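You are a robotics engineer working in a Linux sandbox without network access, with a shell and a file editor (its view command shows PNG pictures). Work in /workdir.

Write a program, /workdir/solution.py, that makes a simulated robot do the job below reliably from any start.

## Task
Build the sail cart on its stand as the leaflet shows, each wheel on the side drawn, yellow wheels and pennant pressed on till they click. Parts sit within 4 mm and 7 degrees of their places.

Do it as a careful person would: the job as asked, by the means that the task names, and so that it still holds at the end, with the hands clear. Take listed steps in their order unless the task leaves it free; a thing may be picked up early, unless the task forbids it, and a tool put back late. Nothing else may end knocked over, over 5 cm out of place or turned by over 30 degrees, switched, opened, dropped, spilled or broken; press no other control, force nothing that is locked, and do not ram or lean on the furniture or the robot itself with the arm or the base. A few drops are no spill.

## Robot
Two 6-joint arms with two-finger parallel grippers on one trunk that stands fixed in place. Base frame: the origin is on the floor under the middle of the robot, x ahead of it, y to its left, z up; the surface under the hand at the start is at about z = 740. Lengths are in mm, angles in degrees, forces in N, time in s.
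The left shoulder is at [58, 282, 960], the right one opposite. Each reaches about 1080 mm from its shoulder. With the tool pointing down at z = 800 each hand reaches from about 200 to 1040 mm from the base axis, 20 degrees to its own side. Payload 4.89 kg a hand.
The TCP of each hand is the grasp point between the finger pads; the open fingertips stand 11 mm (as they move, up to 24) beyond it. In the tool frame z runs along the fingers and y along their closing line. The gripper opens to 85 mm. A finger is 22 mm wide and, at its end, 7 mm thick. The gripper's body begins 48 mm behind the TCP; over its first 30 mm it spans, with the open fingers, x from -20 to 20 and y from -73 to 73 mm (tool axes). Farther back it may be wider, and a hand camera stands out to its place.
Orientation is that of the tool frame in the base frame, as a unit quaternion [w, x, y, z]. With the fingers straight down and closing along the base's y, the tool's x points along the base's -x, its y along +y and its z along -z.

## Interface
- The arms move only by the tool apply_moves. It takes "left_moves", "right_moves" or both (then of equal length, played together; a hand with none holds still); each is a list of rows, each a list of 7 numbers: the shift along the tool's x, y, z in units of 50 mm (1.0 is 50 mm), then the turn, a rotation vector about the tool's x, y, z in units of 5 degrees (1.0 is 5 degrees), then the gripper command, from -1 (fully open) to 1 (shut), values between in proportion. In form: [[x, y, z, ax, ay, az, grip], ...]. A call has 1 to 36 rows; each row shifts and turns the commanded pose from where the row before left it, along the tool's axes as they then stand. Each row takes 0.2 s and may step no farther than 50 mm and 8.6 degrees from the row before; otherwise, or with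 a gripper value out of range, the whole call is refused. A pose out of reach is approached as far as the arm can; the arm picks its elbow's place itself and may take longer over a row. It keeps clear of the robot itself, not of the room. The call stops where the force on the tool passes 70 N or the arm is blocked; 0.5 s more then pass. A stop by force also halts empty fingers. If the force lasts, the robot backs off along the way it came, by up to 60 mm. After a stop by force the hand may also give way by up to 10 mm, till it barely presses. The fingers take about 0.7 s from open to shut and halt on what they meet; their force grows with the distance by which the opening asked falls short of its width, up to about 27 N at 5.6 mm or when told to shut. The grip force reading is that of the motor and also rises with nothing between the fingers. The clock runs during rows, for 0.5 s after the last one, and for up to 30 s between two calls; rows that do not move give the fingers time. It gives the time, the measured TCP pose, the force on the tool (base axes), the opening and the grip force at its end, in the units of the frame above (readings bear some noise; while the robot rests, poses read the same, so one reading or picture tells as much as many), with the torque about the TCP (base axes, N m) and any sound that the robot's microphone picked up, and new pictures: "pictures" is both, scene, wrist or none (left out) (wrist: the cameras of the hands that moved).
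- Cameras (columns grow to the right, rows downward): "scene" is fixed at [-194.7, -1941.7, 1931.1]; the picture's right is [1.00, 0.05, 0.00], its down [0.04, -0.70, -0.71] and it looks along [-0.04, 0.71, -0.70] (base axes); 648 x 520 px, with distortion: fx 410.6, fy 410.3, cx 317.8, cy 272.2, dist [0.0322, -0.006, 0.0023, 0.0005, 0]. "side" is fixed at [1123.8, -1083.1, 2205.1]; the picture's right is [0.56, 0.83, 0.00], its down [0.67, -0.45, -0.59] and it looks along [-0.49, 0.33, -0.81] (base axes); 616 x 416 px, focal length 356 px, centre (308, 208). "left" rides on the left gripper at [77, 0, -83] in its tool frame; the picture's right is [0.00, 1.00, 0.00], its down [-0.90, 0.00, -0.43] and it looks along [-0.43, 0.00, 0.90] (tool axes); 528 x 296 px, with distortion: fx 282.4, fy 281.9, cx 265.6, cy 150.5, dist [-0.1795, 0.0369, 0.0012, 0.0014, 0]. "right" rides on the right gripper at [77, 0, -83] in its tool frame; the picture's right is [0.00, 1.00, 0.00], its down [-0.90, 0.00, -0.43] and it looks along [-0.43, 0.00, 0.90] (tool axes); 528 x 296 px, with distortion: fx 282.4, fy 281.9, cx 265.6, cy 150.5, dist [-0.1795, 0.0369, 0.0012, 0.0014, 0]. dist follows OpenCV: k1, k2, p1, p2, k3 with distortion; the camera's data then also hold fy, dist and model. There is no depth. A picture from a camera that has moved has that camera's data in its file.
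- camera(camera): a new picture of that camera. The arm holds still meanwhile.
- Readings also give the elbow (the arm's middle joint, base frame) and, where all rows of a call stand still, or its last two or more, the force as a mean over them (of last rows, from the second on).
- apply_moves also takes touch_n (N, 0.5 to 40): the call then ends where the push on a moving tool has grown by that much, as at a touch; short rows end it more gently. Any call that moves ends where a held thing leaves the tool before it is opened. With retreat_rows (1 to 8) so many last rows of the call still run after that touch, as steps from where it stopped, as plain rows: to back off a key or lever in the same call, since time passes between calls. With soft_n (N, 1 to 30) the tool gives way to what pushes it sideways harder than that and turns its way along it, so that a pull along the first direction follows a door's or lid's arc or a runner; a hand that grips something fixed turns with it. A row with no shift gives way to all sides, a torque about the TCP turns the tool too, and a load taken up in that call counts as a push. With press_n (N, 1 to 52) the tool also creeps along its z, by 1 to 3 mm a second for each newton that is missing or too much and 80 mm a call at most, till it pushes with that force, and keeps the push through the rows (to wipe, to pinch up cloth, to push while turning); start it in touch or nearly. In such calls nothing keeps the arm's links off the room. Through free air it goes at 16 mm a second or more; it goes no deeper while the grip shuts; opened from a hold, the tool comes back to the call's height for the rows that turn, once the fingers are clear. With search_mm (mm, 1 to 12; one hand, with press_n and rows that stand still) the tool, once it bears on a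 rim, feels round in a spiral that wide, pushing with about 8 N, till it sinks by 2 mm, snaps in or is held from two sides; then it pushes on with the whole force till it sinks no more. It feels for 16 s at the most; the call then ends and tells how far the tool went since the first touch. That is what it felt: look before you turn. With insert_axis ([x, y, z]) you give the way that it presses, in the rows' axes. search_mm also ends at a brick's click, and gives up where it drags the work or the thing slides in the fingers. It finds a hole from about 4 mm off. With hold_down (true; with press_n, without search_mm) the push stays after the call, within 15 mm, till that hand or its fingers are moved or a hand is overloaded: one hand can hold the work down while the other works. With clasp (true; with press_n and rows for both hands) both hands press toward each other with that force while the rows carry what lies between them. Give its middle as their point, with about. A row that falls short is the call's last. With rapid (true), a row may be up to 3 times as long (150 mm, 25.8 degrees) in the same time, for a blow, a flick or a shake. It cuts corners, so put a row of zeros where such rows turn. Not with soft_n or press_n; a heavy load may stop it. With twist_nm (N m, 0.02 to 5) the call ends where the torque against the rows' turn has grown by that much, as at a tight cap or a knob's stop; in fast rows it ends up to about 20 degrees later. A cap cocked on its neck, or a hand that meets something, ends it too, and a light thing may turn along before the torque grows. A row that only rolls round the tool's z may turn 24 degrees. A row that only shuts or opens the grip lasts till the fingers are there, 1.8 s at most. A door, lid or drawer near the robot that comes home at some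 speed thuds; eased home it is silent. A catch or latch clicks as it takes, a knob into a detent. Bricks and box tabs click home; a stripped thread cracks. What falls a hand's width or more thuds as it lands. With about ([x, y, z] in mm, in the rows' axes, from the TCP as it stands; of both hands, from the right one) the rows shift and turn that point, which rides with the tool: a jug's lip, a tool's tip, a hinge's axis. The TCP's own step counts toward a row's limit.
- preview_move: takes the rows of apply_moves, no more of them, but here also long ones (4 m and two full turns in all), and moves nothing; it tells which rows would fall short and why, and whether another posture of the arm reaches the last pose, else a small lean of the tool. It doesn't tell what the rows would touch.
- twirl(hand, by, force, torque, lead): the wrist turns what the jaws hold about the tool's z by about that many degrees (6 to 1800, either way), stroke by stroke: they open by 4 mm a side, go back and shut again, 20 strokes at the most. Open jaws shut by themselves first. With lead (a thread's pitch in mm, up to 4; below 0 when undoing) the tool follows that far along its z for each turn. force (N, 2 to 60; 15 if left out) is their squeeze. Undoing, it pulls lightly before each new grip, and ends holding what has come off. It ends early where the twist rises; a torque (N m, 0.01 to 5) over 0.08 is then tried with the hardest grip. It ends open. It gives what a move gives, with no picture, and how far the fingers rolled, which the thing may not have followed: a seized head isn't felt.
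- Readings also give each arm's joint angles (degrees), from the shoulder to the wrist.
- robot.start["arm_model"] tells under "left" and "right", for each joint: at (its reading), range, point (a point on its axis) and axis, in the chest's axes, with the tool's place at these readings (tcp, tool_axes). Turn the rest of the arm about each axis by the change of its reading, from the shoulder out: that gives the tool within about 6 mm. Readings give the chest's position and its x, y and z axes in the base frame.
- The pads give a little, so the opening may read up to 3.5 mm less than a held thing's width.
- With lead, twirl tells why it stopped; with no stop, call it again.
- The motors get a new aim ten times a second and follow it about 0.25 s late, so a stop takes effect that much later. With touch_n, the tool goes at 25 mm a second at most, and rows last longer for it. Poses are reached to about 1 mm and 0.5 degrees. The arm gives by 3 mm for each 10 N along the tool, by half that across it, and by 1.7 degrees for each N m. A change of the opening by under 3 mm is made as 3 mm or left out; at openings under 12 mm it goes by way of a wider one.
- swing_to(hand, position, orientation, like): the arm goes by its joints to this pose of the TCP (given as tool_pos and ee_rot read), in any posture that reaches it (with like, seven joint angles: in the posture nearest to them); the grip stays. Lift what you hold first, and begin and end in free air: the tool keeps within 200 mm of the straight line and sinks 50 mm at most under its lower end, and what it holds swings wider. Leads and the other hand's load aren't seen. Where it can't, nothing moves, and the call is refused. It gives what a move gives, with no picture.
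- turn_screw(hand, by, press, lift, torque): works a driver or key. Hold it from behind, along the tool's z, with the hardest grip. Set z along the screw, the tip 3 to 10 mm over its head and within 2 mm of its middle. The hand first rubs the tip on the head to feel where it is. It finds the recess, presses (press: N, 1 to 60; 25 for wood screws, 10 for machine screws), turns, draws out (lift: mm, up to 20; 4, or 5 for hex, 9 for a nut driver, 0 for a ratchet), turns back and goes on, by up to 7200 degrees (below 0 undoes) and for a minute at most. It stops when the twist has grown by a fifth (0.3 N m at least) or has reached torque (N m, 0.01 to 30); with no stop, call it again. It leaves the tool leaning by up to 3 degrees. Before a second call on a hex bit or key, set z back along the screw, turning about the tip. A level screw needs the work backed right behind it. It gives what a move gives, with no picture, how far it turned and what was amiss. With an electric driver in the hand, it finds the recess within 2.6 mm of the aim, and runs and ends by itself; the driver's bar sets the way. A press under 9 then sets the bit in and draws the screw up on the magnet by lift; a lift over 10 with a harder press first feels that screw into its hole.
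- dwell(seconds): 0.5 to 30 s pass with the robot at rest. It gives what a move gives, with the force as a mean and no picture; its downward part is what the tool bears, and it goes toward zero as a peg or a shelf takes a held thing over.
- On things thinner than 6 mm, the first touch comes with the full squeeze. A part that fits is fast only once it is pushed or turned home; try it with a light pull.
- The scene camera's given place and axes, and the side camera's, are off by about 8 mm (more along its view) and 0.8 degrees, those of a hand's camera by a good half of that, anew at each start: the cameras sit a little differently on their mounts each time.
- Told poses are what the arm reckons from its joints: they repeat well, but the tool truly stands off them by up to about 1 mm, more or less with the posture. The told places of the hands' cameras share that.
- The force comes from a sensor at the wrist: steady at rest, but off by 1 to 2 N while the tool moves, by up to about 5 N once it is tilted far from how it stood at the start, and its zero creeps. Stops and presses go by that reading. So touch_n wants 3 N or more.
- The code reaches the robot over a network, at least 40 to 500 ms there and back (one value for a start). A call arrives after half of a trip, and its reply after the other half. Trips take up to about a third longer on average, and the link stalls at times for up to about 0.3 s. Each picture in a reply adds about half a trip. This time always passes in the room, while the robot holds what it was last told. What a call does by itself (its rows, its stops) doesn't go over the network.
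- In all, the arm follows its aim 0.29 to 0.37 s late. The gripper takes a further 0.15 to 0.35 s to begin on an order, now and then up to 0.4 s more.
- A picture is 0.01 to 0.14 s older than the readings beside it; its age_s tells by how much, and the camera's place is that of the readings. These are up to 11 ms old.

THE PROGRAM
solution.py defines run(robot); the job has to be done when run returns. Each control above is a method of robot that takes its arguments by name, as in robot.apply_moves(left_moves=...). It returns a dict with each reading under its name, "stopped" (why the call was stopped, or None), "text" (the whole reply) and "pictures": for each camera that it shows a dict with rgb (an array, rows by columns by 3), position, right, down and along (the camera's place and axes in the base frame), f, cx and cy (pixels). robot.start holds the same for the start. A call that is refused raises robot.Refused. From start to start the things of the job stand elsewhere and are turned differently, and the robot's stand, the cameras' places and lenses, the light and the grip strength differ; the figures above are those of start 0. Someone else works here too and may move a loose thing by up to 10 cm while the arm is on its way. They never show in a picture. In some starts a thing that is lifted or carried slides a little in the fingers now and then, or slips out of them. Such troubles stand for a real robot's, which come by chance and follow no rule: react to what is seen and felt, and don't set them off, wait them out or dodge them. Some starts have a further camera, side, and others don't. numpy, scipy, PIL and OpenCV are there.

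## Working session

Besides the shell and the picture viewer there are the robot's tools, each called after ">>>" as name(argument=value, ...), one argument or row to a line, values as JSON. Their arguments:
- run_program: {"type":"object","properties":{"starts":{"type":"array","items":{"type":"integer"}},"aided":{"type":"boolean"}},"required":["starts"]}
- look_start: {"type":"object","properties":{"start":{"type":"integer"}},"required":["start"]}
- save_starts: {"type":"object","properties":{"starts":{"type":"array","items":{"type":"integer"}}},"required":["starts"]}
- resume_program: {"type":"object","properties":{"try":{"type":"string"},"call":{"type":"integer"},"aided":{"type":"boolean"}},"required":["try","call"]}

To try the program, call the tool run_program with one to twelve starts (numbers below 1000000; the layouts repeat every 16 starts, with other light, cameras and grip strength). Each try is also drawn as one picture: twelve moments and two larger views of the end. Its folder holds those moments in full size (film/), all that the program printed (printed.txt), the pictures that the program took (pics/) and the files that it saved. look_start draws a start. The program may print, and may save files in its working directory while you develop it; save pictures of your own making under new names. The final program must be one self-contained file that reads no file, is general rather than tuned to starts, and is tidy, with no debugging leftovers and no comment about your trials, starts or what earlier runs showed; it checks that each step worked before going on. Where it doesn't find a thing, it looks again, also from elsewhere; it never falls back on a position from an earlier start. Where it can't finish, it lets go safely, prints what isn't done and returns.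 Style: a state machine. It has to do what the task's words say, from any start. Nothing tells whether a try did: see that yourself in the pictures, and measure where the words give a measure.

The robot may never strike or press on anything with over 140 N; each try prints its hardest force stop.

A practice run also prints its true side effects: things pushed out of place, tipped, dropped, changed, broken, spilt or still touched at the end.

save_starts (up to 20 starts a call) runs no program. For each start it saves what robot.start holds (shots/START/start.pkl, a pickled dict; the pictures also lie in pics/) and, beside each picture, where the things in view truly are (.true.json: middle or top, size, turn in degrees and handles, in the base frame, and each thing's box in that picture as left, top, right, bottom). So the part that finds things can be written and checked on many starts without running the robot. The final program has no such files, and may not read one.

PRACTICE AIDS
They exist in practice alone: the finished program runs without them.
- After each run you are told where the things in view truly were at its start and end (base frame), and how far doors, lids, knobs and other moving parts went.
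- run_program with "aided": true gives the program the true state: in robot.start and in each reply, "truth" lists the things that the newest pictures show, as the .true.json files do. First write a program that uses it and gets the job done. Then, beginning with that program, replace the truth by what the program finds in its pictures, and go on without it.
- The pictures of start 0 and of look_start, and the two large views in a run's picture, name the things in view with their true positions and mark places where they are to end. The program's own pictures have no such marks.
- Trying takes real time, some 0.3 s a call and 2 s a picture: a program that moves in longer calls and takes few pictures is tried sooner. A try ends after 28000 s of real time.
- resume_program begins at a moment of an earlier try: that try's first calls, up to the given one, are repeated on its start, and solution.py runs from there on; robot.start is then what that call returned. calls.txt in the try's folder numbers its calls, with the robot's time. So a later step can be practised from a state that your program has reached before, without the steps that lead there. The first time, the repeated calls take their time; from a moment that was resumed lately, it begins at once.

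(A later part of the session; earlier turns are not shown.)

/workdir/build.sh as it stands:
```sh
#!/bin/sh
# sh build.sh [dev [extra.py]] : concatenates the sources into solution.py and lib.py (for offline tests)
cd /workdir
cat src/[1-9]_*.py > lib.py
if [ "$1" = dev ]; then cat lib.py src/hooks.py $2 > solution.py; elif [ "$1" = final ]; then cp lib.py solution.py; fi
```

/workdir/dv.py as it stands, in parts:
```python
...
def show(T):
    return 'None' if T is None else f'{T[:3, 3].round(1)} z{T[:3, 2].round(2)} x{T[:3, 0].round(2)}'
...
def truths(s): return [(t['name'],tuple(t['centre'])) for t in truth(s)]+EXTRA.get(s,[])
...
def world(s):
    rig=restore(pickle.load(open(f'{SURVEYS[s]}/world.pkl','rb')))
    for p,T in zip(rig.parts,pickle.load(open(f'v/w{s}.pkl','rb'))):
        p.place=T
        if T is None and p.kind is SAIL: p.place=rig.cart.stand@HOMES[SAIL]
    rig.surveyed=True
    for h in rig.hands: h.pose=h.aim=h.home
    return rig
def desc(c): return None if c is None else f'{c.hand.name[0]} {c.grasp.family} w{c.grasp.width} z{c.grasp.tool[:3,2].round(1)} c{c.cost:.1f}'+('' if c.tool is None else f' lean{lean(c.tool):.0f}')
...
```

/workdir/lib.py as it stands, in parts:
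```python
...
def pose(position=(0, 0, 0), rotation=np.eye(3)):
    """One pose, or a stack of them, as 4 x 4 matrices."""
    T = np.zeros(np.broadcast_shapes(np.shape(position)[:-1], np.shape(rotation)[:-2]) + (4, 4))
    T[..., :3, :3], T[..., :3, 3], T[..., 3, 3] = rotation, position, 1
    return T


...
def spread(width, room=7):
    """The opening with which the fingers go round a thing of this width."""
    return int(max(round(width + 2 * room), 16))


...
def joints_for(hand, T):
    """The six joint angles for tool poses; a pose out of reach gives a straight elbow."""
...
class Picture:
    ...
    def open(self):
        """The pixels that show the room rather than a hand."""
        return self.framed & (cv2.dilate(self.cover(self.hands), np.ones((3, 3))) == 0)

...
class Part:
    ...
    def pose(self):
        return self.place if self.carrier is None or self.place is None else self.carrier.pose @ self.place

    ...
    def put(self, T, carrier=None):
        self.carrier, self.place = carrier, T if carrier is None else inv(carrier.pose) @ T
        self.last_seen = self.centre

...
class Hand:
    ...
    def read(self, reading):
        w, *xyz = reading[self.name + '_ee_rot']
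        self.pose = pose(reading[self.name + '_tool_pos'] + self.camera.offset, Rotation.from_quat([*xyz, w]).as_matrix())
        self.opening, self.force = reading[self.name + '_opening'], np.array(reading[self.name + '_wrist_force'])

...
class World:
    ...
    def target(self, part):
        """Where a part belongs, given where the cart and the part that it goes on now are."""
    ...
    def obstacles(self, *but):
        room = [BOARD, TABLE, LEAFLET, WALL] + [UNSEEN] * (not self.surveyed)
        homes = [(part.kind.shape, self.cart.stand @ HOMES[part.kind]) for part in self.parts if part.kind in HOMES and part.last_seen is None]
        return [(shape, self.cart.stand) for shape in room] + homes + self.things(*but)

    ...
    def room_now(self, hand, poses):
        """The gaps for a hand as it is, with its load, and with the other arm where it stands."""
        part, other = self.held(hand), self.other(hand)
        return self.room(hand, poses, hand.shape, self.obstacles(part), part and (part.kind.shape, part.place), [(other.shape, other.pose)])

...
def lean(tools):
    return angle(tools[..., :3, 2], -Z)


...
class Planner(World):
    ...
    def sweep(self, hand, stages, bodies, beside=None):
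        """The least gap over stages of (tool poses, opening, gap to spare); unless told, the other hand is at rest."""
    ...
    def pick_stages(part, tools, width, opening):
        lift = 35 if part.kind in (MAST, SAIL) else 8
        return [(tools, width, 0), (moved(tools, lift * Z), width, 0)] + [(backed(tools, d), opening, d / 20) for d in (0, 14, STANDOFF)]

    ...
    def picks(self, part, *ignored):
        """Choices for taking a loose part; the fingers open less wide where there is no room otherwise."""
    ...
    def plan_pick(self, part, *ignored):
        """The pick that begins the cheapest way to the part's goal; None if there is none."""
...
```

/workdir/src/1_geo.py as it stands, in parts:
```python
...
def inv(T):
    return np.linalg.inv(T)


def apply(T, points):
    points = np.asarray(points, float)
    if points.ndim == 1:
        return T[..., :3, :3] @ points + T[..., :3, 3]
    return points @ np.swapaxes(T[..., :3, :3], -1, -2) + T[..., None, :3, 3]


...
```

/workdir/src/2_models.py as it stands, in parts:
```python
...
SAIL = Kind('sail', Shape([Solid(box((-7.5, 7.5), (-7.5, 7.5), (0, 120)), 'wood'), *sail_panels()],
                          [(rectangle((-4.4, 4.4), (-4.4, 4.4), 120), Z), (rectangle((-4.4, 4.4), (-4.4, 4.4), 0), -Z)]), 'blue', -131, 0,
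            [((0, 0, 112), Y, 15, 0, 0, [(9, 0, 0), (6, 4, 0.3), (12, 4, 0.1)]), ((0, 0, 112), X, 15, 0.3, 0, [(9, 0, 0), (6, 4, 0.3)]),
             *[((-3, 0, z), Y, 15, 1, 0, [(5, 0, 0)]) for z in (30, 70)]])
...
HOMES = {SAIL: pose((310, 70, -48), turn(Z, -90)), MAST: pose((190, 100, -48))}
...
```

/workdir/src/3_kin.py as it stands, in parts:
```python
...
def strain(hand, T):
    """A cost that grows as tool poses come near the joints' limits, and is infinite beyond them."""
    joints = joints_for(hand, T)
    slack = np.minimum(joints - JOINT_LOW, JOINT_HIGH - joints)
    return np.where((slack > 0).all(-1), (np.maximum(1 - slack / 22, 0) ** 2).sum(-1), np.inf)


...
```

```bash
cd /workdir; cat src/8_job.py
```

```text
# ---------------------------------------------------------------- the state machine

PATIENCE = 90
PUSHED, CLICKING, ON_AXLE = (AXLE, BEAD, WHEEL, PENNANT), (WHEEL, PENNANT), (BEAD, WHEEL)
BOARD_SPOTS = (110, -90), (110, 90), (340, 90), (340, -90), (-150, -90), (-150, 90), (-390, 90), (-390, -90)
TABLE_SPOTS = (0, -160), (350, -160), (560, -90), (560, 120), (420, 260), (-420, 260), (-560, 120), (-560, -90), (-350, -160)


def lane(part):
    """The space, in the cart's frame, that has to be free of loose things for a part to be fitted."""
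    x = part.goal[0, 3]
    spans = {AXLE: [(44, -168, -25)], BEAD: [(26, 25, 90), (20, -95, -25)], WHEEL: [(44, 25, 92), (20, -95, -25)]}
    return [Shape([Solid(box((x - w, x + w), (near, far), (-48, 60)))]) for w, near, far in spans.get(part.kind, [])]


class Job(Rig):
    """Each state is a method that does its step, checks it, and gives the next state."""

    def __init__(self, robot):
        super().__init__(robot)
        self.part = self.choice = self.passing = self.worker = None
        self.pictures, self.park_it, self.sought = [], False, []

    def run(self):
        """Steps through the states; after a failed step it recovers, and where it makes no headway it gives up."""
        state, steps, left = self.survey, 0, len(self.parts)
        while state:
            try:
                state = state()
            except Exception as trouble:
                print(f'{state.__name__}: {trouble}')
                state = {self.give_up: self.finish, self.finish: None}.get(state, self.recover)
            steps, left = steps + 1 if len(self.to_do()) == left else 0, len(self.to_do())
            if steps == PATIENCE and state:
                state = self.give_up
        if left:
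            print('Not done:', ', '.join(part.kind.name for part in self.to_do()))

    # ---- helpers

    def to_do(self):
        return [part for part in self.parts if not part.done]

    def lanes(self, parts):
        return [(shape, self.cart.pose) for part in parts for shape in lane(part)]

    def way_in(self):
        return inward(self.part, self.target(self.part))

    def seat_tool(self, short):
        """The tool pose that puts the held part so far short of its target."""
        part = self.part
        return moved(alike(part.kind, self.target(part), part.pose) @ inv(part.place), -self.way_in() * short)

    def shortfall(self):
        return self.misfit(self.part)[0]

    def is_in(self, part):
        """Whether a part is on its way in or home, rather than lying loose."""
        short, beside, turned = self.misfit(part)
        depth = abs(part.kind.travel) - 2 if part.kind in PUSHED else 3
        return -4 < short < depth and (beside < 9 if part.kind is BEAD else beside < 3 and turned < 6)

    def examine(self, part):
        """Takes two close pictures of a loose part; tells whether they show it."""
        hand = self.nearer_hand(part.centre)
        self.go_home(self.other(hand))
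        self.ready(hand, 85)
        self.worker, self.pictures = hand, self.view_part(hand, part, [])
        self.pictures += self.view_part(hand, part, self.pictures)
        return bool(self.pictures) and self.sight(part, self.pictures)

    def leads(self, part):
        """Yields poses at which a missing part may lie, looking farther and farther afield."""
        rounds = [(BOARD_SPOTS, -Z), (TABLE_SPOTS, -Z), (BOARD_SPOTS, Y - Z), (BOARD_SPOTS, -Y - Z)]
        if part.last_seen is not None:
            spot = apply(inv(self.cart.stand), part.last_seen)[:2]
            rounds = [(spot + [(0, -60), (0, 60)], -Z), (spot + [(-90, 0), (90, 0)], 0.5 * X - Z), *rounds]
        if part.kind in HOMES and part.last_seen is None:
            yield self.cart.stand @ HOMES[part.kind]
        tried = []
        for spots, slant in rounds:
            pictures = self.overviews(spots, slant)
            for least in 0.6, 0.3:
                for T in self.finds(part.kind, pictures, least):
                    if all(norm(apply(T, part.kind.centre) - place) > 15 for place in tried):
                        tried.append(apply(T, part.kind.centre))
                        yield T

    def grip(self, hand, grasp):
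        """Shuts the fingers, and opens them again unless they hold something of the grasp's width."""
        self.fingers(hand, 0)
        if not max(grasp.width - 4, 0.8) < hand.opening < grasp.width + 3:
            self.fingers(hand, spread(grasp.width, 3))
            raise Trouble(f'the {self.part.kind.name} is not between the fingers')

    def let_go(self, hand, carrier):
        """Opens the fingers, leaves the part to the other hand, the cart or the room, and draws the hand back."""
        part = self.held(hand)
        part.put(part.pose, carrier)
        hand.refuge = backed(hand.aim, STANDOFF)
        self.fingers(hand, spread(hand.opening + 0.5, 4))
        self.slide(hand, hand.refuge, 8)

    def put_away(self, hand):
        """Sets the held part down on free board."""
        part = self.held(hand)
        tool = self.parking(part, self.lanes(self.to_do()))
        if tool is None:
            raise Trouble(f'no place to set the {part.kind.name} down')
        self.travel(hand, moved(tool, 15 * Z))
        self.feel(hand, moved(tool, -4 * Z), 4, 2)
        self.slide(hand, hand.pose)
        self.let_go(hand, None)

    def lay_on(self, hands, part, way, beside=None):
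        """Sets one hand's shut fingertips just behind a part, ready to push it this way; gives the hand."""
        rear = (apply(part.pose, part.kind.shape.points) - part.pose[:3, 3]) @ way
        point = part.pose[:3, 3] + way * rear.min() + 5 * Z * (part.kind is BEAD)
        for _, hand, _, tool in self.presses(hands, point, way, max(self.misfit(part)[0], 0), part, beside)[:6]:
            self.ready(hand, 0)
            if self.reach(hand, moved(tool, -14 * way)):
                hand.refuge = hand.aim
                self.slide(hand, moved(tool, -2 * way), 4)
                return hand
        raise Trouble(f'no room to push the {part.kind.name}')

    def back_up(self, hand, axle, depth):
        """Pushes an axle home with the fingertips and leaves them behind it, clear of the other hand that comes so much nearer."""
        way, other, short = axle.pose[:3, 2], self.other(hand), max(self.misfit(axle)[0], 0)
        self.lay_on([hand], axle, way, [(other.shape, moved(other.pose, -way * d)) for d in (0, depth)])
        self.feel(hand, moved(hand.aim, way * (short + 1.8)), 5, 1.3)
        axle.put(moved(axle.pose, way * short), self.cart)

    def taker_tool(self):
        """The tool pose for taking the held part over that leaves the most room between the hands; None if there is too little."""
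        part, shifts = self.part, np.mgrid[-1.5:1.6:0.5, 0:1, -1.5:1.6:0.5].reshape(3, -1).T
        tools = part.pose @ self.passing.tool @ pose(shifts)
        room = gap_between(part.grasp.width, self.passing.taker.grasp.width, inv(part.carrier.pose) @ tools, 0)
        best = (np.minimum(room, 2) - 0.3 * norm(shifts)).argmax()
        return tools[best] if room[best] > 0.4 else None

    def press_home(self, hand):
        """Pushes in small steps till the part clicks; behind a wheel the other hand pushes back."""
        part, way, helper = self.part, self.way_in(), self.other(hand)
        pushes = {hand: way, helper: -way} if part.kind is WHEEL else {hand: way}
        for _ in range(14):
            if 'snap' in self.heard or abs(hand.force @ way) > 36:
                break
            paths = {each: [moved(each.aim, push * step) for step in (1.1, 2.2, 2.2)] for each, push in pushes.items()}
            if self.call(paths)['stopped']:
                break
        part.clicked = 'snap' in self.heard
        self.call({each: [moved(each.pose, -0.5 * push)] * 2 for each, push in pushes.items()})

    # ---- states

    def survey(self):
        """Finds the chassis, calibrates both hand cameras on it, and looks the board over for the parts."""
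        for hand in self.hands:
            hand.camera = Camera() if self.setbacks else hand.camera
        T = self.cart and self.cart.stand
        if T is None:
            T = self.find_cart([self.snap(hand, self.robot.start['pictures'][hand.name]) for hand in self.hands])
        for x, y in (450, 250), (550, 350), (380, 300):
            if T is None:
                for hand in self.hands:
                    self.slide(hand, pose((x, y * SIDE[hand.name], 1100), DOWN), 40)
                T = self.find_cart([self.snap(hand) for hand in self.hands])
        if T is None:
            raise Trouble('the chassis cannot be found')
        self.cart = Cart(T)
        self.agree_on_cart([self.calibrate(hand) for hand in self.hands])
        self.identify(self.overviews(BOARD_SPOTS))
        self.surveyed, self.setbacks = True, 0
        return self.choose

    def choose(self):
        """Takes up the next part of the leaflet; but first one that is missing, or a loose one that lies in its way."""
        if not self.to_do():
            return self.finish
        self.part, self.park_it = self.to_do()[0], False
        if self.part.carrier is self.cart:
            return self.check
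        missing = [part for part in self.to_do() if part.place is None and (part is self.part or part not in self.sought)]
        if missing:
            self.part = missing[0]
            return self.search
        lanes = self.lanes([self.part])
        blockers = [part for part in self.loose() if gaps(apply(part.pose, part.kind.shape.cloud), lanes).min() < 2]
        twin = next((part for part in blockers if part.kind is self.part.kind), self.part)
        if self.part not in blockers:
            self.part.place, twin.place = twin.place, self.part.place
        blockers = [part for part in blockers if part is not self.part and (part is not twin or self.part in blockers)]
        if blockers:
            self.part, self.park_it = blockers[0], True
        return self.inspect

    def search(self):
        """Looks for a missing part, and takes a close look at whatever may be it."""
        part = self.part
        for T in self.leads(part):
            part.put(T)
            if self.examine(part):
                return self.choose
            part.lose()
        self.sought.append(part)
        return self.give_up if self.sought.count(part) > 1 else self.choose

    def inspect(self):
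        """Looks at the part from close by."""
        part = self.part
        if not self.examine(part):
            part.lose()
            return self.choose
        if part is self.to_do()[0] and self.is_in(part):
            part.put(part.pose, self.cart)
            return self.check
        return self.plan

    def plan(self):
        """Finds a way to take the part and fit it; failing that, to lay it or its neighbour elsewhere first."""
        part = self.part
        self.choice = None if self.park_it else self.plan_pick(part)
        if not self.choice:
            self.choice, self.park_it = cheapest(self.picks(part)), True
        if self.choice:
            return self.pick
        for other in sorted(self.loose(), key=lambda other: norm(other.centre - part.centre))[1:4]:
            if self.picks(other) and self.picks(part, other):
                self.part = other
                return self.inspect
        raise Trouble(f'no way to take the {part.kind.name}')

    def pick(self):
        """Goes to the part, takes a last look, grips it and lifts it."""
        part, (_, hand, grasp, tool) = self.part, self.choice
        self.go_home(self.other(hand))
        self.ready(hand, grasp.opening)
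        self.travel(hand, backed(tool, STANDOFF))
        hand.refuge, grip, picture = hand.aim, inv(part.pose) @ tool, self.snap(hand)
        if not (self.still_there(part, picture) and self.sight(part, [picture, *self.pictures])):
            return self.inspect
        if norm((part.pose @ grip - tool)[:3, 3]) > 4:
            return self.inspect
        tool = part.pose @ grip
        self.slide(hand, backed(tool, 12))
        if self.feel(hand, tool, 8, 3) and norm((hand.pose - tool)[:3, 3]) > 2:
            raise Trouble(f'the fingers met something on the way to the {part.kind.name}')
        self.grip(hand, grasp)
        part.grasp, hand.refuge = grasp, moved(hand.aim, Z * (38 if part.kind in (MAST, SAIL) else 20))
        part.put(part.pose, hand)
        self.slide(hand, hand.refuge, 8)
        return self.set_down if self.park_it else self.carry

    def set_down(self):
        """Lays the held part on free board, to be taken anew later."""
        self.put_away(self.part.carrier)
        return self.choose

    def carry(self):
        """Brings the held part to its place, or to where the other hand can take it over."""
        part, hand = self.part, self.part.carrier
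        self.go_home(self.other(hand))
        found = self.plan_carry(part)
        if not found:
            self.setbacks += 1
            return self.set_down
        choice, self.passing = found
        if self.passing:
            self.travel(hand, self.passing.place @ inv(part.place))
            return self.hand_over
        self.travel(hand, moved(choice.tool, -self.way_in() * (abs(part.kind.travel) + HOVER)))
        return self.align

    def hand_over(self):
        """Measures the part in the hand, and has the other hand take it."""
        part, giver, taker = self.part, self.part.carrier, self.other(self.part.carrier)
        self.ready(taker, 85)
        pictures = [self.snap(giver)]
        pictures += self.view_part(taker, part, pictures)
        if not self.sight(part, pictures):
            raise Trouble(f'the {part.kind.name} is not seen in the hand')
        grasp, tool = self.passing.taker.grasp, self.taker_tool()
        self.ready(taker, spread(grasp.width, 5))
        if tool is None or not self.reach(taker, backed(tool, STANDOFF)):
            raise Trouble('the hands have no room for the hand-over')
        taker.refuge = taker.aim
        tool = self.taker_tool() if self.sight(part, [self.snap(taker), self.snap(giver), *pictures[1:]]) else None
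        if tool is None:
            raise Trouble(f'the {part.kind.name} has shifted in the hand')
        self.slide(taker, backed(tool, 14))
        if self.feel(taker, tool, 5, 2.5):
            raise Trouble('the hands met in the hand-over')
        self.grip(taker, grasp)
        part.grasp, taker.refuge = grasp, None
        self.let_go(giver, taker)
        return self.carry

    def align(self):
        """Measures the held part and its place with both hands' cameras."""
        part, hand, helper = self.part, self.part.carrier, self.other(self.part.carrier)
        way, length = self.way_in(), abs(part.kind.travel)
        joint = apply(self.target(part), part.kind.mouth) - way * length
        points = joint + np.vstack([ring(9, -1, 8), ring(7, -HOVER, 8), ring(2, 0, 4)]) @ turn_onto(Z, way).T
        self.ready(helper, 85)
        pictures = [self.snap(hand)]
        telling = pictures * bool(pictures[0].shows(points[-4:], [(part.kind.shape, part.pose)]).all())
        for _ in range(2):
            picture = self.look(helper, points, [], novelty(joint, telling + pictures[1:], way))
            pictures += [picture] * bool(picture)
        if len(pictures) < 2 or not self.measure(pictures, part):
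            raise Trouble(f'the {part.kind.name} is not seen in the hand')
        change = untwist(inv(hand.pose) @ self.seat_tool(length + HOVER))
        return self.insert if norm(change[:3]) < 5 and norm(change[3:]) < (8 if part.kind is BEAD else 4) else self.carry

    def insert(self):
        """Puts the part in, feeling for what stops it; the other hand keeps an axle from backing out."""
        part, hand, helper = self.part, self.part.carrier, self.other(self.part.carrier)
        length = abs(part.kind.travel)
        if part.kind in ON_AXLE:
            self.back_up(helper, part.base, self.shortfall() + 2)
        else:
            self.go_home(helper)
        way, hand.refuge, self.heard = self.way_in(), self.seat_tool(length + HOVER), ''
        self.slide(hand, hand.refuge, 5)
        self.settle(hand, self.seat_tool(length + 1.5), way)
        self.feel(hand, moved(hand.aim, way * 7), 3.5, 1.1)
        if self.shortfall() > length - 2.5:
            self.call({hand: [hand.aim] * 3}, press_n=6, search_mm=2.5, insert_axis=(way @ hand.aim[:3, :3]).tolist())
        if self.shortfall() > length - 2.5:
            raise Trouble(f'the {part.kind.name} does not go in')
        ends = moved(hand.aim, np.outer(np.linspace(self.shortfall() + 0.3, 0, 12), way))
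        end = ends[(clearance(hand.shape, ends, self.obstacles(part)) > 0).argmax()]
        if norm((end - hand.aim)[:3, 3]) > 0.8:
            self.feel(hand, end, 6, 4 if length > 30 else 1.2)
        if self.shortfall() > max(length / 2, 7) + 2 * (part.kind is BEAD):
            raise Trouble(f'the {part.kind.name} sticks on its way in')
        if part.kind in CLICKING:
            self.press_home(hand)
        return self.release

    def release(self):
        """Leaves the part on the cart."""
        part, hand, helper = self.part, self.part.carrier, self.other(self.part.carrier)
        self.worker, short = hand, max(self.shortfall(), 0) * (part.kind in PUSHED)
        self.let_go(hand, self.cart)
        part.put(moved(self.target(part), -self.way_in() * short), self.cart)
        if part.kind in ON_AXLE:
            self.slide(helper, helper.refuge)
        return self.check

    def check(self):
        """Looks whether the part sits where it should."""
        part, hand = self.part, self.worker
        pictures = [self.snap(hand)]
        self.go_home(self.other(hand))
        for _ in range(2):
            pictures += self.view_part(hand, part, pictures)
            seen = self.measure(pictures, part)
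            home = seen and self.is_in(part) and self.shortfall() < 2.7
            if part.clicked or home and part.kind not in CLICKING:
                part.put(alike(part.kind, part.pose, self.target(part)) if home else self.target(part), self.cart)
                part.done, self.setbacks = True, 0
                return self.choose
        self.setbacks += 1
        if seen and self.is_in(part):
            return self.push
        part.put(part.pose) if seen else part.lose()
        return self.choose

    def push(self):
        """Pushes a part that isn't quite home the rest of the way with the fingertips."""
        part, way, depth = self.part, self.way_in(), max(self.shortfall(), 0)
        for hand in self.hands:
            self.go_home(hand)
        self.worker = hand = self.lay_on(self.hands, part, way)
        pushers, self.heard = [hand], ''
        if part.kind is WHEEL:
            pushers.append(self.other(hand))
            self.back_up(pushers[1], part.base, depth + 4)
        self.feel(hand, moved(hand.aim, way * (depth + 2)), 6, 1.3)
        if part.kind in CLICKING:
            self.press_home(hand)
        part.put(self.target(part), self.cart)
        for hand in pushers:
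            self.slide(hand, hand.refuge)
        return self.check

    def recover(self):
        """Backs the hands off from what they were at, and goes on with the part that is held, or from the start of a step."""
        held = next((part for part in self.parts if part.carrier in self.hands), None)
        self.setbacks += self.part is None or self.part.place is not None
        for hand in sorted(self.hands, key=lambda hand: bool(self.held(hand))):
            refuge, hand.refuge = hand.refuge, None
            if hand.order == 1 and hand.opening > 1 and not self.held(hand):
                self.fingers(hand, spread(hand.opening, 4))
            if refuge is not None:
                self.slide(hand, refuge, 8)
        if not self.surveyed:
            return self.survey
        if held:
            self.part = held
            return self.set_down if self.park_it or self.setbacks % 3 == 0 else self.carry
        return self.choose

    def give_up(self):
        """Lays down what the hands hold."""
        for hand in self.hands:
            if self.held(hand):
                self.go_home(self.other(hand))
                self.put_away(hand)
        return self.finish

    def finish(self):
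        """Takes the hands clear."""
        for hand in self.hands if self.cart else ():
            self.go_home(hand)


def run(robot):
    Job(robot).run()
```

```bash
cd /workdir; cat src/hooks.py; cat dv.py; cat sm.sh lg.sh; cat ed.py
```

```text
# ---------------------------------------------------------------- development hooks
import pickle, time, traceback
np.set_printoptions(precision=2, suppress=True, linewidth=220)
LOG = open('log.txt', 'w')
T0 = time.time()
STATE = {'n': 0, 'calls': 0, 't': 0}


def log(*a):
    __import__('builtins').print(f"[{STATE['calls']} t{STATE['t']:.0f} w{time.time() - T0:.0f}]", *a, file=LOG, flush=True)


def show(T):
    return 'None' if T is None else f'{T[:3, 3].round(1)} z{T[:3, 2].round(2)} x{T[:3, 0].round(2)}'


def dump_world(self):
    return dict(cart=None if self.cart is None else (self.cart.pose, self.cart.stand), surveyed=self.surveyed,
                parts=[(p.place, None if p.carrier is None else getattr(p.carrier, 'name', 'cart'), p.last_seen, p.goal) for p in self.parts],
                hands=[(h.pose, h.aim, h.opening, h.order, h.camera.mount.change.copy(), h.camera.gain, h.camera.offset) for h in self.hands])


_snap, _call = Rig.snap, Rig.call


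def snap(self, hand, data=None):
    if data is None:
        data = self.robot.camera(camera=hand.name)['pictures'][hand.name]
        STATE['calls'] += 1
    p = _snap(self, hand, data)
    p.n = STATE['n']
    data = dict(data)
    data['rgb'] = cv2.imencode('.png', data['rgb'])[1]
    pickle.dump(dict(data=data, hand=hand.name, world=dump_world(self), call=STATE['calls']), open(f'p{p.n:03d}.pkl', 'wb'))
    log('pic', p.n, hand.name)
    STATE['n'] += 1
    return p


def call(self, paths, **options):
    goal = {h: p[-1] for h, p in paths.items()}
    apply_moves, box = self.robot.apply_moves, {}
    STATE['calls'] += 1
    try:
        box['r'] = _call(self, paths, **options)
        return box['r']
    finally:
        r = box.get('r', {})
        STATE['t'] = r.get('t', STATE['t'])
        for h in paths:
            log('  mv', h.name[0], len(paths[h]), options or '', h.pose[:3, 3], 'err', h.pose[:3, 3] - goal[h][:3, 3],
                round(float(norm(rotvec(h.pose[:3, :3].T @ goal[h][:3, :3]))), 1), 'F', h.force, 'op', h.opening)
        extra = [l for l in r.get('text', '').split('\n') if l and not l.startswith(('left_', 'right_', 'chest', 't:')) and 'joints allow' not in l]
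        if extra:
            log('  TEXT', ' | '.join(extra))


Rig.snap, Rig.call = snap, call


def traced(owner, name, brief=lambda r: ''):
    f = owner[name] if isinstance(owner, dict) else getattr(owner, name)

    def g(*a, **k):
        t = time.time()
        r = f(*a, **k)
        log(name, *[getattr(getattr(x, 'kind', x), 'name', '') for x in a if hasattr(getattr(x, 'kind', x), 'name')], brief(r), f'({time.time() - t:.1f}s)')
        return r
    if isinstance(owner, dict):
        owner[name] = g
    else:
        setattr(owner, name, g)


traced(globals(), 'recognise', lambda r: f'{r[0]:.2f} {show(r[1])}')
traced(World, 'way_to_view', lambda r: None if r is None else len(r))
traced(globals(), 'relocate', lambda r: f'{r[0]:.2f} {show(r[1])}')


def desc(c):
    if c is None:
        return None
    return f'{c.hand.name[0]} {c.grasp.family} w{c.grasp.width} z{c.grasp.tool[:3, 2].round(1)} c{c.cost:.1f}' + ('' if c.tool is None else f' lean{lean(c.tool):.0f}')


traced(Planner, 'plan_pick', desc)
traced(Planner, 'presses', lambda r: [desc(c) for c in r[:2]])
traced(Planner, 'plan_carry', lambda r: r and (desc(r[0]), r[1] and desc(r[1].taker)))
_sight = Rig.sight


def sight(self, part, pictures):
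    before = part.pose
    r = _sight(self, part, pictures)
    frame = part.carrier.pose if part.carrier in self.hands else np.eye(4)
    log('   moved', frame[:3, :3].T @ (apply(part.pose, part.kind.centre) - apply(before, part.kind.centre)), frame[:3, :3].T @ rotvec(part.pose[:3, :3] @ before[:3, :3].T),
        [p.n for p in pictures])
    return r


Rig.sight = sight
_can = Rig.can_follow


def can_follow(self, hand, path):
    r = _can(self, hand, path)
    STATE['calls'] += bool(path) * PREVIEW_COUNTS
    if not r:
        log('  REFUSED', hand.name, joints_for(hand.name, path[-1]))
    return r


Rig.can_follow = can_follow
PREVIEW_COUNTS = 1
RESUME = None
STATES = list(vars(Job))[list(vars(Job)).index('survey'):]
STATES = [n for n in STATES if callable(getattr(Job, n))]
_measure = Rig.measure


def measure(self, pictures, part):
    r = _measure(self, pictures, part)
    t = self.target(part)
    log('measure', r, untwist(inv(t) @ alike(part.kind, part.pose, t)), 'cart', untwist(inv(self.cart.stand) @ self.cart.pose),
        *(['base', untwist(inv(self.cart.pose @ part.base.goal) @ alike(part.base.kind, part.base.pose, self.cart.pose @ part.base.goal))] if part.base else []))
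    return r


Rig.measure = measure
_shortfall = Job.shortfall


def shortfall(self):
    r = _shortfall(self)
    if STATE.get('short') != round(r, 1):
        log('  short', round(r, 1))
    STATE['short'] = round(r, 1)
    return r


Job.shortfall = shortfall
traced(Rig, 'still_there', lambda r: r)
traced(Planner, 'parking', show)
traced(World, 'route', lambda r: None if r is None else len(r))


def staged(name):
    f = getattr(Job, name)

    def g(self):
        log('STATE', name, self.part and f'{self.part.kind.name}#{self.parts.index(self.part)}')
        robot, self.robot = self.robot, None
        keep = {}
        for k, v in vars(self).items():
            keep[k] = v
        import io
        buf = io.BytesIO()
        P = pickle.Pickler(buf)
        P.persistent_id = lambda o: ('kind', o.name) if isinstance(o, Kind) else ('shape', next((w for w in range(86) if gripper(w) is o), 0)) if isinstance(o, Shape) else \
            ('cls', o.__name__) if isinstance(o, type) and globals().get(o.__name__) is o and o.__module__ == Job.__module__ else None
        pics = keep.get('pictures')
        keep['pictures'] = []
        P.dump((name, keep))
        self.robot = robot
        open(f's{STATE["calls"]:04d}_{name}.pkl', 'wb').write(buf.getvalue())
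        try:
            return f(self)
        except Trouble as t:
            log('TROUBLE', t)
            STATE['troubles'] = STATE.get('troubles', 0) + 1
            if self.setbacks >= globals().get('MAX_SETBACKS', 4):
                raise SystemExit
            raise
        except Exception:
            log('BUG', traceback.format_exc())
            raise SystemExit
    g.__name__ = name
    setattr(Job, name, g)


for _n in STATES:
    staged(_n)


def unpack(blob):
    import io
    U = pickle.Unpickler(io.BytesIO(blob))
    kinds = {k.name: k for k in globals().values() if isinstance(k, Kind)}
    U.persistent_load = lambda i: kinds[i[1]] if i[0] == 'kind' else gripper(i[1]) if i[0] == 'shape' else globals()[i[1]]
    return U.load()


def run(robot):
    try:
        if RESUME:
            job = Job.__new__(Job)
            name, keep = unpack(RESUME[1])
            vars(job).update(keep)
            job.robot = robot
            STATE['calls'] = RESUME[0]
            job.survey = getattr(job, name)
            if 'experiment' in globals():
                return experiment(job)
        else:
            job = Job(robot)
        job.run()
    except (Exception, SystemExit):
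        log(traceback.format_exc())
# offline helpers
from lib import *
import pickle,json,glob,time
np.set_printoptions(precision=2,suppress=True,linewidth=200)
def truth(s):
    th={}
    for f in glob.glob(f'shots/{s}/pics/*.true.json'):
        for t in json.load(open(f))['things']: th[(t['name'],tuple(t['centre']))]=t
    return list(th.values())
def rd(r,h):
    q=r[h+'_ee_rot']; return pose(r[h+'_tool_pos'],Rotation.from_quat([*q[1:],q[0]]).as_matrix())
def draw(p,items,centre=None,half=60,size=400,gamma=0.8,flip=True):
    if centre is None: o=np.zeros(2); sc=size/CANVAS[0]; wh=(size,int(CANVAS[1]*sc))
    else: o=p.project(np.array(centre,float))-half; sc=size/(2*half); wh=(size,size)
    im=cv2.warpAffine(p.rgb,np.c_[np.eye(2),-o]*sc,wh,flags=cv2.INTER_CUBIC)
    im=np.ascontiguousarray((np.clip(im/255,0,1)**gamma*255).astype('uint8'))
    for sh,T in items:
        P=sh.visible(apply(inv(T),p.eye),max(2.,5/sc)/282)[0]; W=apply(T,P)
        if not len(W): continue
        W=W[p.shows(W,[i for i in items if i[1] is not T],-0.3)]
        for u in (p.project(W)-o)*sc:
            if abs(u).max()<5000: cv2.circle(im,(int(u[0]*16),int(u[1]*16)),14,(255,0,255),-1,cv2.LINE_AA,4)
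    return np.ascontiguousarray(im[::-1,::-1]) if flip else im
def label(im,t):
    cv2.putText(im,t,(3,14),0,0.45,(0,0,0),3); cv2.putText(im,t,(3,14),0,0.45,(255,255,0),1); return im
def tile(ims,cols,out='v/a.png'):
    h=max(i.shape[0] for i in ims);w=max(i.shape[1] for i in ims)
    M=np.zeros((h*((len(ims)+cols-1)//cols),w*cols,3),'uint8')
    for k,i in enumerate(ims): M[k//cols*h:k//cols*h+i.shape[0],k%cols*w:k%cols*w+i.shape[1]]=i
    cv2.imwrite(out,M[:,:,::-1])
class Still:
    def __init__(s,st): s.start=st
def restore(w,rig=None):
    if rig is None:
        rig=Rig(Still(pickle.load(open('shots/0/start.pkl','rb'))))
    if w['cart'] is not None: rig.cart=Cart(w['cart'][1]); rig.cart.pose=w['cart'][0]
    rig.surveyed=w['surveyed']
    for h,(T,aim,op,order,ch,gain,off) in zip(rig.hands,w['hands']):
        h.pose,h.aim,h.opening,h.order=T,aim,op,order; h.camera.mount.change=ch.copy(); h.camera.gain=gain; h.camera.offset=off
    for p,(place,car,last,goal) in zip(rig.parts,w['parts']):
        p.place,p.last_seen,p.goal=place,last,goal; p.carrier={None:None,'left':rig.left,'right':rig.right,'cart':rig.cart}[car]
    return rig
def loadpic(f,rig):
    d=pickle.load(open(f,'rb')); data=dict(d['data']); data['rgb']=cv2.imdecode(data['rgb'],1)
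    h=rig.left if d['hand']=='left' else rig.right
    p=Picture(data,h.camera,[(gripper(round(np.clip(x[2],0,85))),x[0]) for x in d['world']['hands']]); p.world=d['world']; p.hand=d['hand']; p.name=f[-7:-4]; p.call=d['call']
    return p
def show(T):
    return 'None' if T is None else f'{T[:3, 3].round(1)} z{T[:3, 2].round(2)} x{T[:3, 0].round(2)}'
SURVEYS={int(d.split('start')[1]):d for d in sorted(glob.glob('runs/00[78]_start*'))}
EXTRA={1:[('axle bead',(497,335,757)),('axle bead',(460,316,757))],14:[('mast pennant',(846,-249,756))]}
def truths(s): return [(t['name'],tuple(t['centre'])) for t in truth(s)]+EXTRA.get(s,[])
def survey(s):
    rig=restore(pickle.load(open(f'{SURVEYS[s]}/world.pkl','rb')))
    for p in rig.parts: p.place=None
    return rig,[loadpic(f,rig) for f in sorted(glob.glob(f'{SURVEYS[s]}/p*.pkl'))[12:]]
def world(s):
    rig=restore(pickle.load(open(f'{SURVEYS[s]}/world.pkl','rb')))
    for p,T in zip(rig.parts,pickle.load(open(f'v/w{s}.pkl','rb'))):
        p.place=T
        if T is None and p.kind is SAIL: p.place=rig.cart.stand@HOMES[SAIL]
    rig.surveyed=True
    for h in rig.hands: h.pose=h.aim=h.home
    return rig
def desc(c): return None if c is None else f'{c.hand.name[0]} {c.grasp.family} w{c.grasp.width} z{c.grasp.tool[:3,2].round(1)} c{c.cost:.1f}'+('' if c.tool is None else f' lean{lean(c.tool):.0f}')
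def state(f):
    import io,lib
    U=pickle.Unpickler(io.BytesIO(open(f,'rb').read())); kinds={k.name:k for k in vars(lib).values() if isinstance(k,Kind)}
    U.persistent_load=lambda i: kinds[i[1]] if i[0]=='kind' else gripper(i[1]) if i[0]=='shape' else getattr(lib,i[1])
    name,keep=U.load(); job=Job.__new__(Job); vars(job).update(keep); return job
Rig.can_follow=lambda s,h,p: True
#!/bin/sh
# sh sm.sh RUN : one line per part attempt: states, troubles, sounds
awk '{n=substr($1,2)+0} /STATE/{s=$5; p=$NF; sub(/.*#/,"",p); if (s=="choose") printf "\n[%d]", n; else printf " %s", (p!=last? "#" p ":" : "") substr(s,1,4); if (s!="choose") last=p} /TROUBLE|BUG/{$1=$2=$3=$4=""; printf " <%d %s>", n, substr($0,5,60)} /TEXT/{ if ($0 ~ /heard/) {sub(/.*heard: /,""); printf " (%s)", substr($0,1,12)} else if ($0 ~ /short|blocked/) printf " (!%d)", n} END{print " w" $3}' runs/$1/log.txt
#!/bin/sh
# sh lg.sh RUN [from-call [to-call]] : brief log ; V=1 shows the moves too
f=runs/$1/log.txt
f=$f; awk -v a=${2:-0} -v b=${3:-99999} '{n=substr($1,2)+0; if ($0 !~ /^\[/ || (n>=a && n<=b)) print}' $f | if [ -z "$V" ]; then grep -v "  mv\|\] pic \|way_to_view [a-z]* [0-9]\|route [a-z]* [0-9]\|recognise"; else grep -v "way_to_view [a-z]* [0-9]\|route [a-z]* [0-9]"; fi | sed 's/ t[0-9]* w[0-9]*\]/]/; s/; the commanded pose now.*//' | tr -s ' ' | cut -c1-${W:-200}
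class F:
    def __init__(s,n): s.p=f'/workdir/src/{n}.py'; s.s=open(s.p).read()
    def r(s,a,b):
        assert s.s.count(a)==1,(s.p,s.s.count(a),a); s.s=s.s.replace(a,b); return s
    def cut(s,a,b,new):
        i=s.s.index(a); j=s.s.index(b,i) if b else len(s.s); s.s=s.s[:i]+new+s.s[j:]; return s
    def w(s): open(s.p,'w').write(s.s)
```

```bash
cd /workdir; sh build.sh; cat > t8.py <<'E'
from dv import *
import sys
for s in map(int,sys.argv[1:]):
    w=world(s); print('start',s,show(w.cart.stand))
    print('  home',[ (float(strain(h.name,h.home)), w.room_now(h,h.home[None])) for h in w.hands])
    for i,p in enumerate(w.parts):
        t=time.time()
        if p.place is None: print('  ',i,p.kind.name,'missing')
        else:
            c=w.plan_pick(p)
            if c is None or time.time()-t>8: print('  ',i,p.kind.name,desc(c),len(w.picks(p)),'%.1fs'%(time.time()-t), apply(inv(w.cart.stand),p.centre))
        p.put(w.target(p),w.cart); p.done=True
E
(python3 t8.py 0 1 2 3 5 7 > v/a.txt 2>&1 & python3 t8.py 9 10 12 13 14 15 > v/b.txt 2>&1; wait); cat v/a.txt v/b.txt; grep -h "short by" -r runs/013*/ --include=*.txt | head -3 | cut -c1-300
```

```text
start 0 [724.4  44.8 799. ] z[0. 0. 1.] x[-0. -1.  0.]
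  home [(0.0, array([6.])), (0.0, array([6.]))]
start 1 [625.2  95.4 799. ] z[0. 0. 1.] x[ 0. -1.  0.]
  home [(0.0, array([6.])), (0.0, array([6.]))]
   8 mast None 0 0.4s [189.66  99.39  50.56]
   9 sail None 0 0.3s [310.04  68.95   8.86]
start 2 [774.7  45.1 799. ] z[0. 0. 1.] x[-0. -1.  0.]
  home [(0.0, array([6.])), (0.0, array([6.]))]
   2 bead None 0 1.4s [-360.56  176.93  -52.07]
start 3 [674.7  96.2 799. ] z[0. 0. 1.] x[ 0. -1.  0.]
  home [(0.0, array([6.])), (0.0, array([6.]))]
   2 bead None 0 1.9s [-230.69  185.22  -53.37]
   8 mast None 0 0.4s [189.55 100.08  50.52]
   9 sail None 0 0.3s [309.83  69.67   8.92]
start 5 [724.8  45.1 799. ] z[0. 0. 1.] x[-0. -1.  0.]
  home [(0.0, array([6.])), (0.0, array([6.]))]
   8 mast None 0 0.3s [189.34 100.47  50.15]
   9 sail None 0 0.3s [309.83  69.87   9.26]
start 7 [674.8  -5.4 799. ] z[0. 0. 1.] x[-0. -1.  0.]
  home [(0.0, array([6.])), (0.0, array([6.]))]
   8 mast None 0 0.3s [189.5  100.5   50.57]
   9 sail None 0 0.3s [309.84  69.75   9.51]
start 9 [725.4  94.  799. ] z[0. 0. 1.] x[-0. -1.  0.]
  home [(0.0, array([6.])), (0.0, array([6.]))]
   8 mast None 0 0.5s [189.36  99.75  50.67]
   9 sail None 0 1.4s [309.88  69.43   9.54]
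start 10 [775.4 145.  799. ] z[0. 0. 1.] x[-0. -1.  0.]
  home [(0.0, array([6.])), (0.0, array([6.]))]
   8 mast None 0 0.3s [189.58 100.25  50.26]
   9 sail None 0 0.3s [309.93  69.73   9.16]
start 12 [675.   45.7 799. ] z[0. 0. 1.] x[ 0. -1.  0.]
  home [(0.0, array([6.])), (0.0, array([6.]))]
   8 mast None 0 0.4s [189.5   99.89  50.71]
   9 sail None 0 0.3s [310.    69.5    9.06]
start 13 [724.9  44.4 799. ] z[0. 0. 1.] x[ 0. -1.  0.]
  home [(0.0, array([6.])), (0.0, array([6.]))]
   8 mast None 0 0.3s [189.78  99.96  50.05]
   9 sail None 0 0.3s [309.9   69.57   9.04]
start 14 [725.   94.8 799. ] z[0. 0. 1.] x[-0. -1.  0.]
  home [(0.0, array([6.])), (0.0, array([6.]))]
   2 bead None 0 1.5s [-620.23 -215.36  -55.86]
   4 yellow wheel None 0 0.7s [-407.19  -27.62  -43.43]
start 15 [575.1  44.8 799. ] z[0. 0. 1.] x[ 0. -1.  0.]
  home [(0.0, array([6.])), (0.0, array([6.]))]
   8 mast None 0 0.4s [189.98  99.19  50.71]
   9 sail None 0 0.3s [310.1   68.39   8.83]
```

```bash
cd /workdir; python3 - <<'E'
s=open('dv.py').read()
s=s.replace("""        if T is None and p.kind is SAIL: p.place=rig.cart.stand@HOMES[SAIL]
""","""        if T is None and p.kind is SAIL: p.place=rig.cart.stand@HOMES[SAIL]
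        if p.place is not None: p.put(p.place)
""")
open('dv.py','w').write(s)
E
(python3 t8.py 0 1 2 3 5 7 > v/a.txt 2>&1 & python3 t8.py 9 10 12 13 14 15 > v/b.txt 2>&1; wait); cat v/a.txt v/b.txt | grep -v home; python3 - <<'E'
from dv import *
for s in 2,3,14:
    w=world(s)
    print(s,[(n,apply(inv(w.cart.stand),np.array(c,float)).round()) for n,c in truths(s) if 'bead' in n or 'wheel' in n])
    print([(p.kind.name,apply(inv(w.cart.stand),p.centre).round()) for p in w.parts[2:6] if p.place is not None])
E
cat runs/013*/printed.txt | head -30 | cut -c1-400
```

```text
start 0 [724.4  44.8 799. ] z[0. 0. 1.] x[-0. -1.  0.]
start 1 [625.2  95.4 799. ] z[0. 0. 1.] x[ 0. -1.  0.]
start 2 [774.7  45.1 799. ] z[0. 0. 1.] x[-0. -1.  0.]
   2 bead None 0 1.4s [-360.56  176.93  -52.07]
start 3 [674.7  96.2 799. ] z[0. 0. 1.] x[ 0. -1.  0.]
   2 bead None 0 1.7s [-230.69  185.22  -53.37]
start 5 [724.8  45.1 799. ] z[0. 0. 1.] x[-0. -1.  0.]
start 7 [674.8  -5.4 799. ] z[0. 0. 1.] x[-0. -1.  0.]
start 9 [725.4  94.  799. ] z[0. 0. 1.] x[-0. -1.  0.]
start 10 [775.4 145.  799. ] z[0. 0. 1.] x[-0. -1.  0.]
start 12 [675.   45.7 799. ] z[0. 0. 1.] x[ 0. -1.  0.]
start 13 [724.9  44.4 799. ] z[0. 0. 1.] x[ 0. -1.  0.]
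start 14 [725.   94.8 799. ] z[0. 0. 1.] x[-0. -1.  0.]
   2 bead None 0 1.6s [-620.23 -215.36  -55.86]
   4 yellow wheel None 0 0.7s [-407.19  -27.62  -43.43]
start 15 [575.1  44.8 799. ] z[0. 0. 1.] x[ 0. -1.  0.]
2 [('wheel axle', array([-241.,    5.,    4.])), ('axle bead', array([-360.,  177.,  -53.])), ('wheel axle', array([-184., -193.,   -2.])), ('axle bead', array([-239.,  125.,  -42.])), ('cart wheel', array([-351., -121.,  -42.])), ('cart wheel', array([ -73., -176.,  -43.]))]
[('bead', array([-361.,  177.,  -52.])), ('bead', array([-239.,  125.,  -42.])), ('yellow wheel', array([-351., -121.,  -42.])), ('yellow wheel', array([ -73., -176.,  -44.]))]
3 [('wheel axle', array([-278., -193.,   -2.])), ('axle bead', array([-165.,  -20.,  -42.])), ('wheel axle', array([ 107., -153.,    4.])), ('axle bead', array([-230.,  187.,  -53.])), ('cart wheel', array([-146.,  104.,  -42.])), ('cart wheel', array([  7.,  92., -42.]))]
[('bead', array([-231.,  185.,  -53.])), ('bead', array([-166.,  -20.,  -42.])), ('yellow wheel', array([  6.,  92., -42.])), ('yellow wheel', array([-147.,  104.,  -42.]))]
14 [('wheel axle', array([-170., -132.,    4.])), ('axle bead', array([-249., -181.,  -53.])), ('wheel axle', array([  46., -165.,    4.])), ('axle bead', array([-441.,   32.,  -53.])), ('cart wheel', array([-115.,  119.,  -42.])), ('cart wheel', array([-407.,  -28.,  -42.]))]
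[('bead', array([-620., -215.,  -56.])), ('bead', array([-441.,   33.,  -52.])), ('yellow wheel', array([-407.,  -28.,  -43.])), ('yellow wheel', array([-114.,  118.,  -42.]))]
```

```bash
cd /workdir; cat > t13.py <<'E'
from dv import *
import lib
def why(w,p):
    names={id(v):k for k,v in vars(lib).items() if isinstance(v,Shape)}
    bodies=w.obstacles(p)
    out=[]
    for g in p.kind.grasps:
        tools=p.pose@p.kind.spins[:24]@g.tool
        for h in w.hands:
            st=strain(h.name,tools); ok=np.isfinite(st)&(lean(tools)<70)
            if not ok.any(): continue
            T=tools[ok]
            gap=w.sweep(h,w.pick_stages(p,T,g.width,spread(g.width,3)),bodies)
            i=gap.argmax(); out.append((gap[i],h,g,T[i]))
    out.sort(key=lambda o:-o[0])
    print(p.kind.name,len(out),show(p.pose))
    for gap,h,g,T in out[:4]:
        print('  gap',gap,h.name,g.family,'lean',lean(T),joints_for(h.name,T))
        for b in bodies:
            x=w.sweep(h,w.pick_stages(p,T[None],g.width,spread(g.width,3)),[b])[0]
            if x<2: print('      ',names.get(id(b[0]),'part'),x)
if __name__=='__main__':
  for s,i in (2,2),(3,2),(14,4):
    w=world(s); why(w,w.parts[i])
E
python3 t13.py; ls runs/013*/; cat x_prev.py; grep -h -i "short" runs/013*/log.txt | head | cut -c1-300
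```

```text
bead 160 [951.8 411.6 747. ] z[ 0. -1. -0.] x[-0. -0.  1.]
  gap -3.9030158373951167 left (0, 4.5, 6) lean 41.61521463061715 [  0.56  64.96  63.55 158.19 120.62 -89.3 ]
       BOARD -5.381647919900033
       TABLE -5.475902394059659
       part -3.9030158373951167
  gap -3.9030158379899618 left (0, 4.5, 6) lean 41.61521463085369 [  0.56  64.96  63.55 158.19 120.62  90.7 ]
       BOARD -5.330335274686945
       TABLE -5.475902394070843
       part -3.9030158379899618
  gap -4.2883215150243 left (1, 2, 0) lean 41.61521463061715 [  0.77  65.11  63.3  157.99 120.73 -89.08]
       BOARD -5.454198270703969
       TABLE -6.210697089552724
       part -4.2883215150243
  gap -4.288321515584407 left (1, 2, 0) lean 41.61521463085369 [  0.77  65.11  63.3  157.99 120.73  90.92]
       BOARD -5.470671079313249
       TABLE -6.2106970895989235
       part -4.288321515584407
bead 90 [859.7 327.1 739.6] z[-0.  0.  1.] x[ 1.   -0.08  0.  ]
  gap -0.4861202641895943 left (2, 2, 0) lean 30.04689912781069 [ -4.6   50.    90.99 170.68  85.08  -8.09]
       BOARD 0.46164951556582423
       TABLE 1.8383147781220188
       LEAFLET -0.4861202641895943
  gap -1.2352200014383072 left (2, 2, 0) lean 45.04654478258806 [ -5.43  54.01  97.31 195.88  82.57  -7.14]
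       BOARD -1.2352200014383072
       TABLE -0.12026705151584594
       LEAFLET 1.786618830600986
  gap -2.2989081438089443 left (2, 2, 0) lean 15.047865025319666 [ -3.78  50.37  79.67 144.89  87.54  -8.28]
       LEAFLET -2.2989081438089443
  gap -2.8750618018284513 left (2, 2, 0) lean 45.10591972395993 [ -9.77  53.66  97.01 191.71  69.36 158.26]
       BOARD -2.8750618018284513
       TABLE -0.1220992532223022
       LEAFLET -0.810296607105812
yellow wheel 36 [698.4 502.2 749.1] z[ 0.   -0.02  1.  ] x[ 1.    0.05 -0.  ]
  gap -0.04141439167537442 left (0, 4.5, 6) lean 1.0975611417958853 [ -19.43   37.58   98.78  136.64   91.06 -106.48]
       BOARD -0.04141439167537442
  gap -0.04141439167537442 left (0, 4.5, 6) lean 1.0975611417958853 [-19.43  37.58  98.78 136.64  91.06  73.52]
       BOARD -0.04141439167537442
  gap -0.15631461151892267 left (0, 4.5, 0) lean 1.0975611417958853 [-18.9   37.54  98.86 136.68  91.06  74.04]
       BOARD -0.15631461151892267
  gap -1.016032553989234 left (0, 4.5, 6) lean 13.902738037775336 [-24.15  37.94  97.39 130.18  77.06  68.22]
       BOARD -1.016032553989234
calls.txt
e-35_0.pkl
e-35_1.pkl
e-35_10.pkl
e-35_11.pkl
e-35_12.pkl
e-35_13.pkl
e-35_14.pkl
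e-35_15.pkl
e-35_16.pkl
e-35_17.pkl
e-35_18.pkl
e-35_19.pkl
e-35_2.pkl
e-35_20.pkl
e-35_21.pkl
e-35_22.pkl
e-35_23.pkl
e-35_24.pkl
e-35_25.pkl
e-35_26.pkl
e-35_27.pkl
e-35_28.pkl
e-35_29.pkl
e-35_3.pkl
e-35_30.pkl
e-35_31.pkl
e-35_32.pkl
e-35_33.pkl
e-35_34.pkl
e-35_35.pkl
e-35_36.pkl
e-35_37.pkl
e-35_38.pkl
e-35_39.pkl
e-35_4.pkl
e-35_5.pkl
e-35_6.pkl
e-35_7.pkl
e-35_8.pkl
e-35_9.pkl
e20_0.pkl
e20_1.pkl
e20_10.pkl
e20_11.pkl
e20_12.pkl
e20_13.pkl
e20_14.pkl
e20_15.pkl
e20_16.pkl
e20_17.pkl
e20_18.pkl
e20_19.pkl
e20_2.pkl
e20_20.pkl
e20_21.pkl
e20_22.pkl
e20_23.pkl
e20_24.pkl
e20_25.pkl
e20_26.pkl
e20_27.pkl
e20_28.pkl
e20_29.pkl
e20_3.pkl
e20_30.pkl
e20_31.pkl
e20_32.pkl
e20_33.pkl
e20_34.pkl
e20_35.pkl
e20_36.pkl
e20_37.pkl
e20_38.pkl
e20_39.pkl
e20_4.pkl
e20_5.pkl
e20_6.pkl
e20_7.pkl
e20_8.pkl
e20_9.pkl
film
film.png
log.txt
pics
printed.txt
solution.py
def run(robot):
    import re
    rig = Rig(robot)
    def quat(T):
        q = Rotation.from_matrix(T[:3, :3]).as_quat(); return [q[3], *q[:3]]
    def go(hand, J):
        A = joints_for(hand.name, hand.aim); n = int(np.abs(J - A).max() / 4) + 1
        rig.play(hand, arm_at(hand.name, np.linspace(A, J, n * 2 + 1)[1:])[0])
    def preview(hand, poses):
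        steps = untwist(inv(np.array([hand.aim, *poses[:-1]])) @ np.array(poses)) / (50, 50, 50, 5, 5, 5)
        r = robot.preview_move(**{hand.name + '_moves': [[*s, -1] for s in steps.tolist()]})
        m = re.search(r'row (\d+): the arm ([a-z \']*)', r['text'])
        return (int(m[1]) - 1, m[2], r['text']) if m else (None, '', r['text'])
    try:
        L, R = rig.hands
        go(R, np.array([-35, -27, 120, 93, 90, -35.]))
        first = True
        for pitch in (90, 60, 30, 0, 60, 120, 150, 180, 210, 240):
            line_ = []
            go(L, np.array([0, 0, 75, pitch, 90, 0.]))
            for roll in range(-160, 161, 40):
                for sign in (1, -1):
                    J = np.array([[0, 0, 75, pitch, 90, roll * k / 8] for k in range(1, 9)] + [[0, 0, 75, pitch, 90 + sign * s, roll] for s in [10, 20, 30, *range(35, 80, 3)]], float)
                    i, why, text = preview(L, arm_at('left', J)[0])
                    if first: log(text); first = False
                    line_.append(f'{roll}:{"-" if i is None else int(J[i, 4])}{"" if "body" in why or not why else why[:9]}')
            log('pitch', pitch, *line_[::2], '|', *[s.split(':')[1] for s in line_[1::2]])
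        rng = np.random.default_rng(0)
        for JL in ([-35, -27, 120, 93, 90, -35.], [20, 45, 60, 100, 100, 0]):
            go(L, np.array([0, 0, 75, 90, 90, 0.])); go(L, np.array(JL, float))
            go(R, np.array([0, -10, 110, 100, 90, 0.]))
            for k in range(40):
                JR = rng.uniform([35, 10, 50, 60, 60, -100], [75, 55, 110, 190, 135, 100])
                J = np.linspace([0, -10, 110, 100, 90, 0.], JR, 36)[1:]
                P = arm_at('right', J)[0]
                i, why, text = preview(R, P)
                pickle.dump((JL, J, i, why), open(f'e{JL[0]}_{k}.pkl', 'wb'))
            go(R, np.array([-35, -27, 120, 93, 90, -35.]))
    except Exception:
        log(traceback.format_exc())
```

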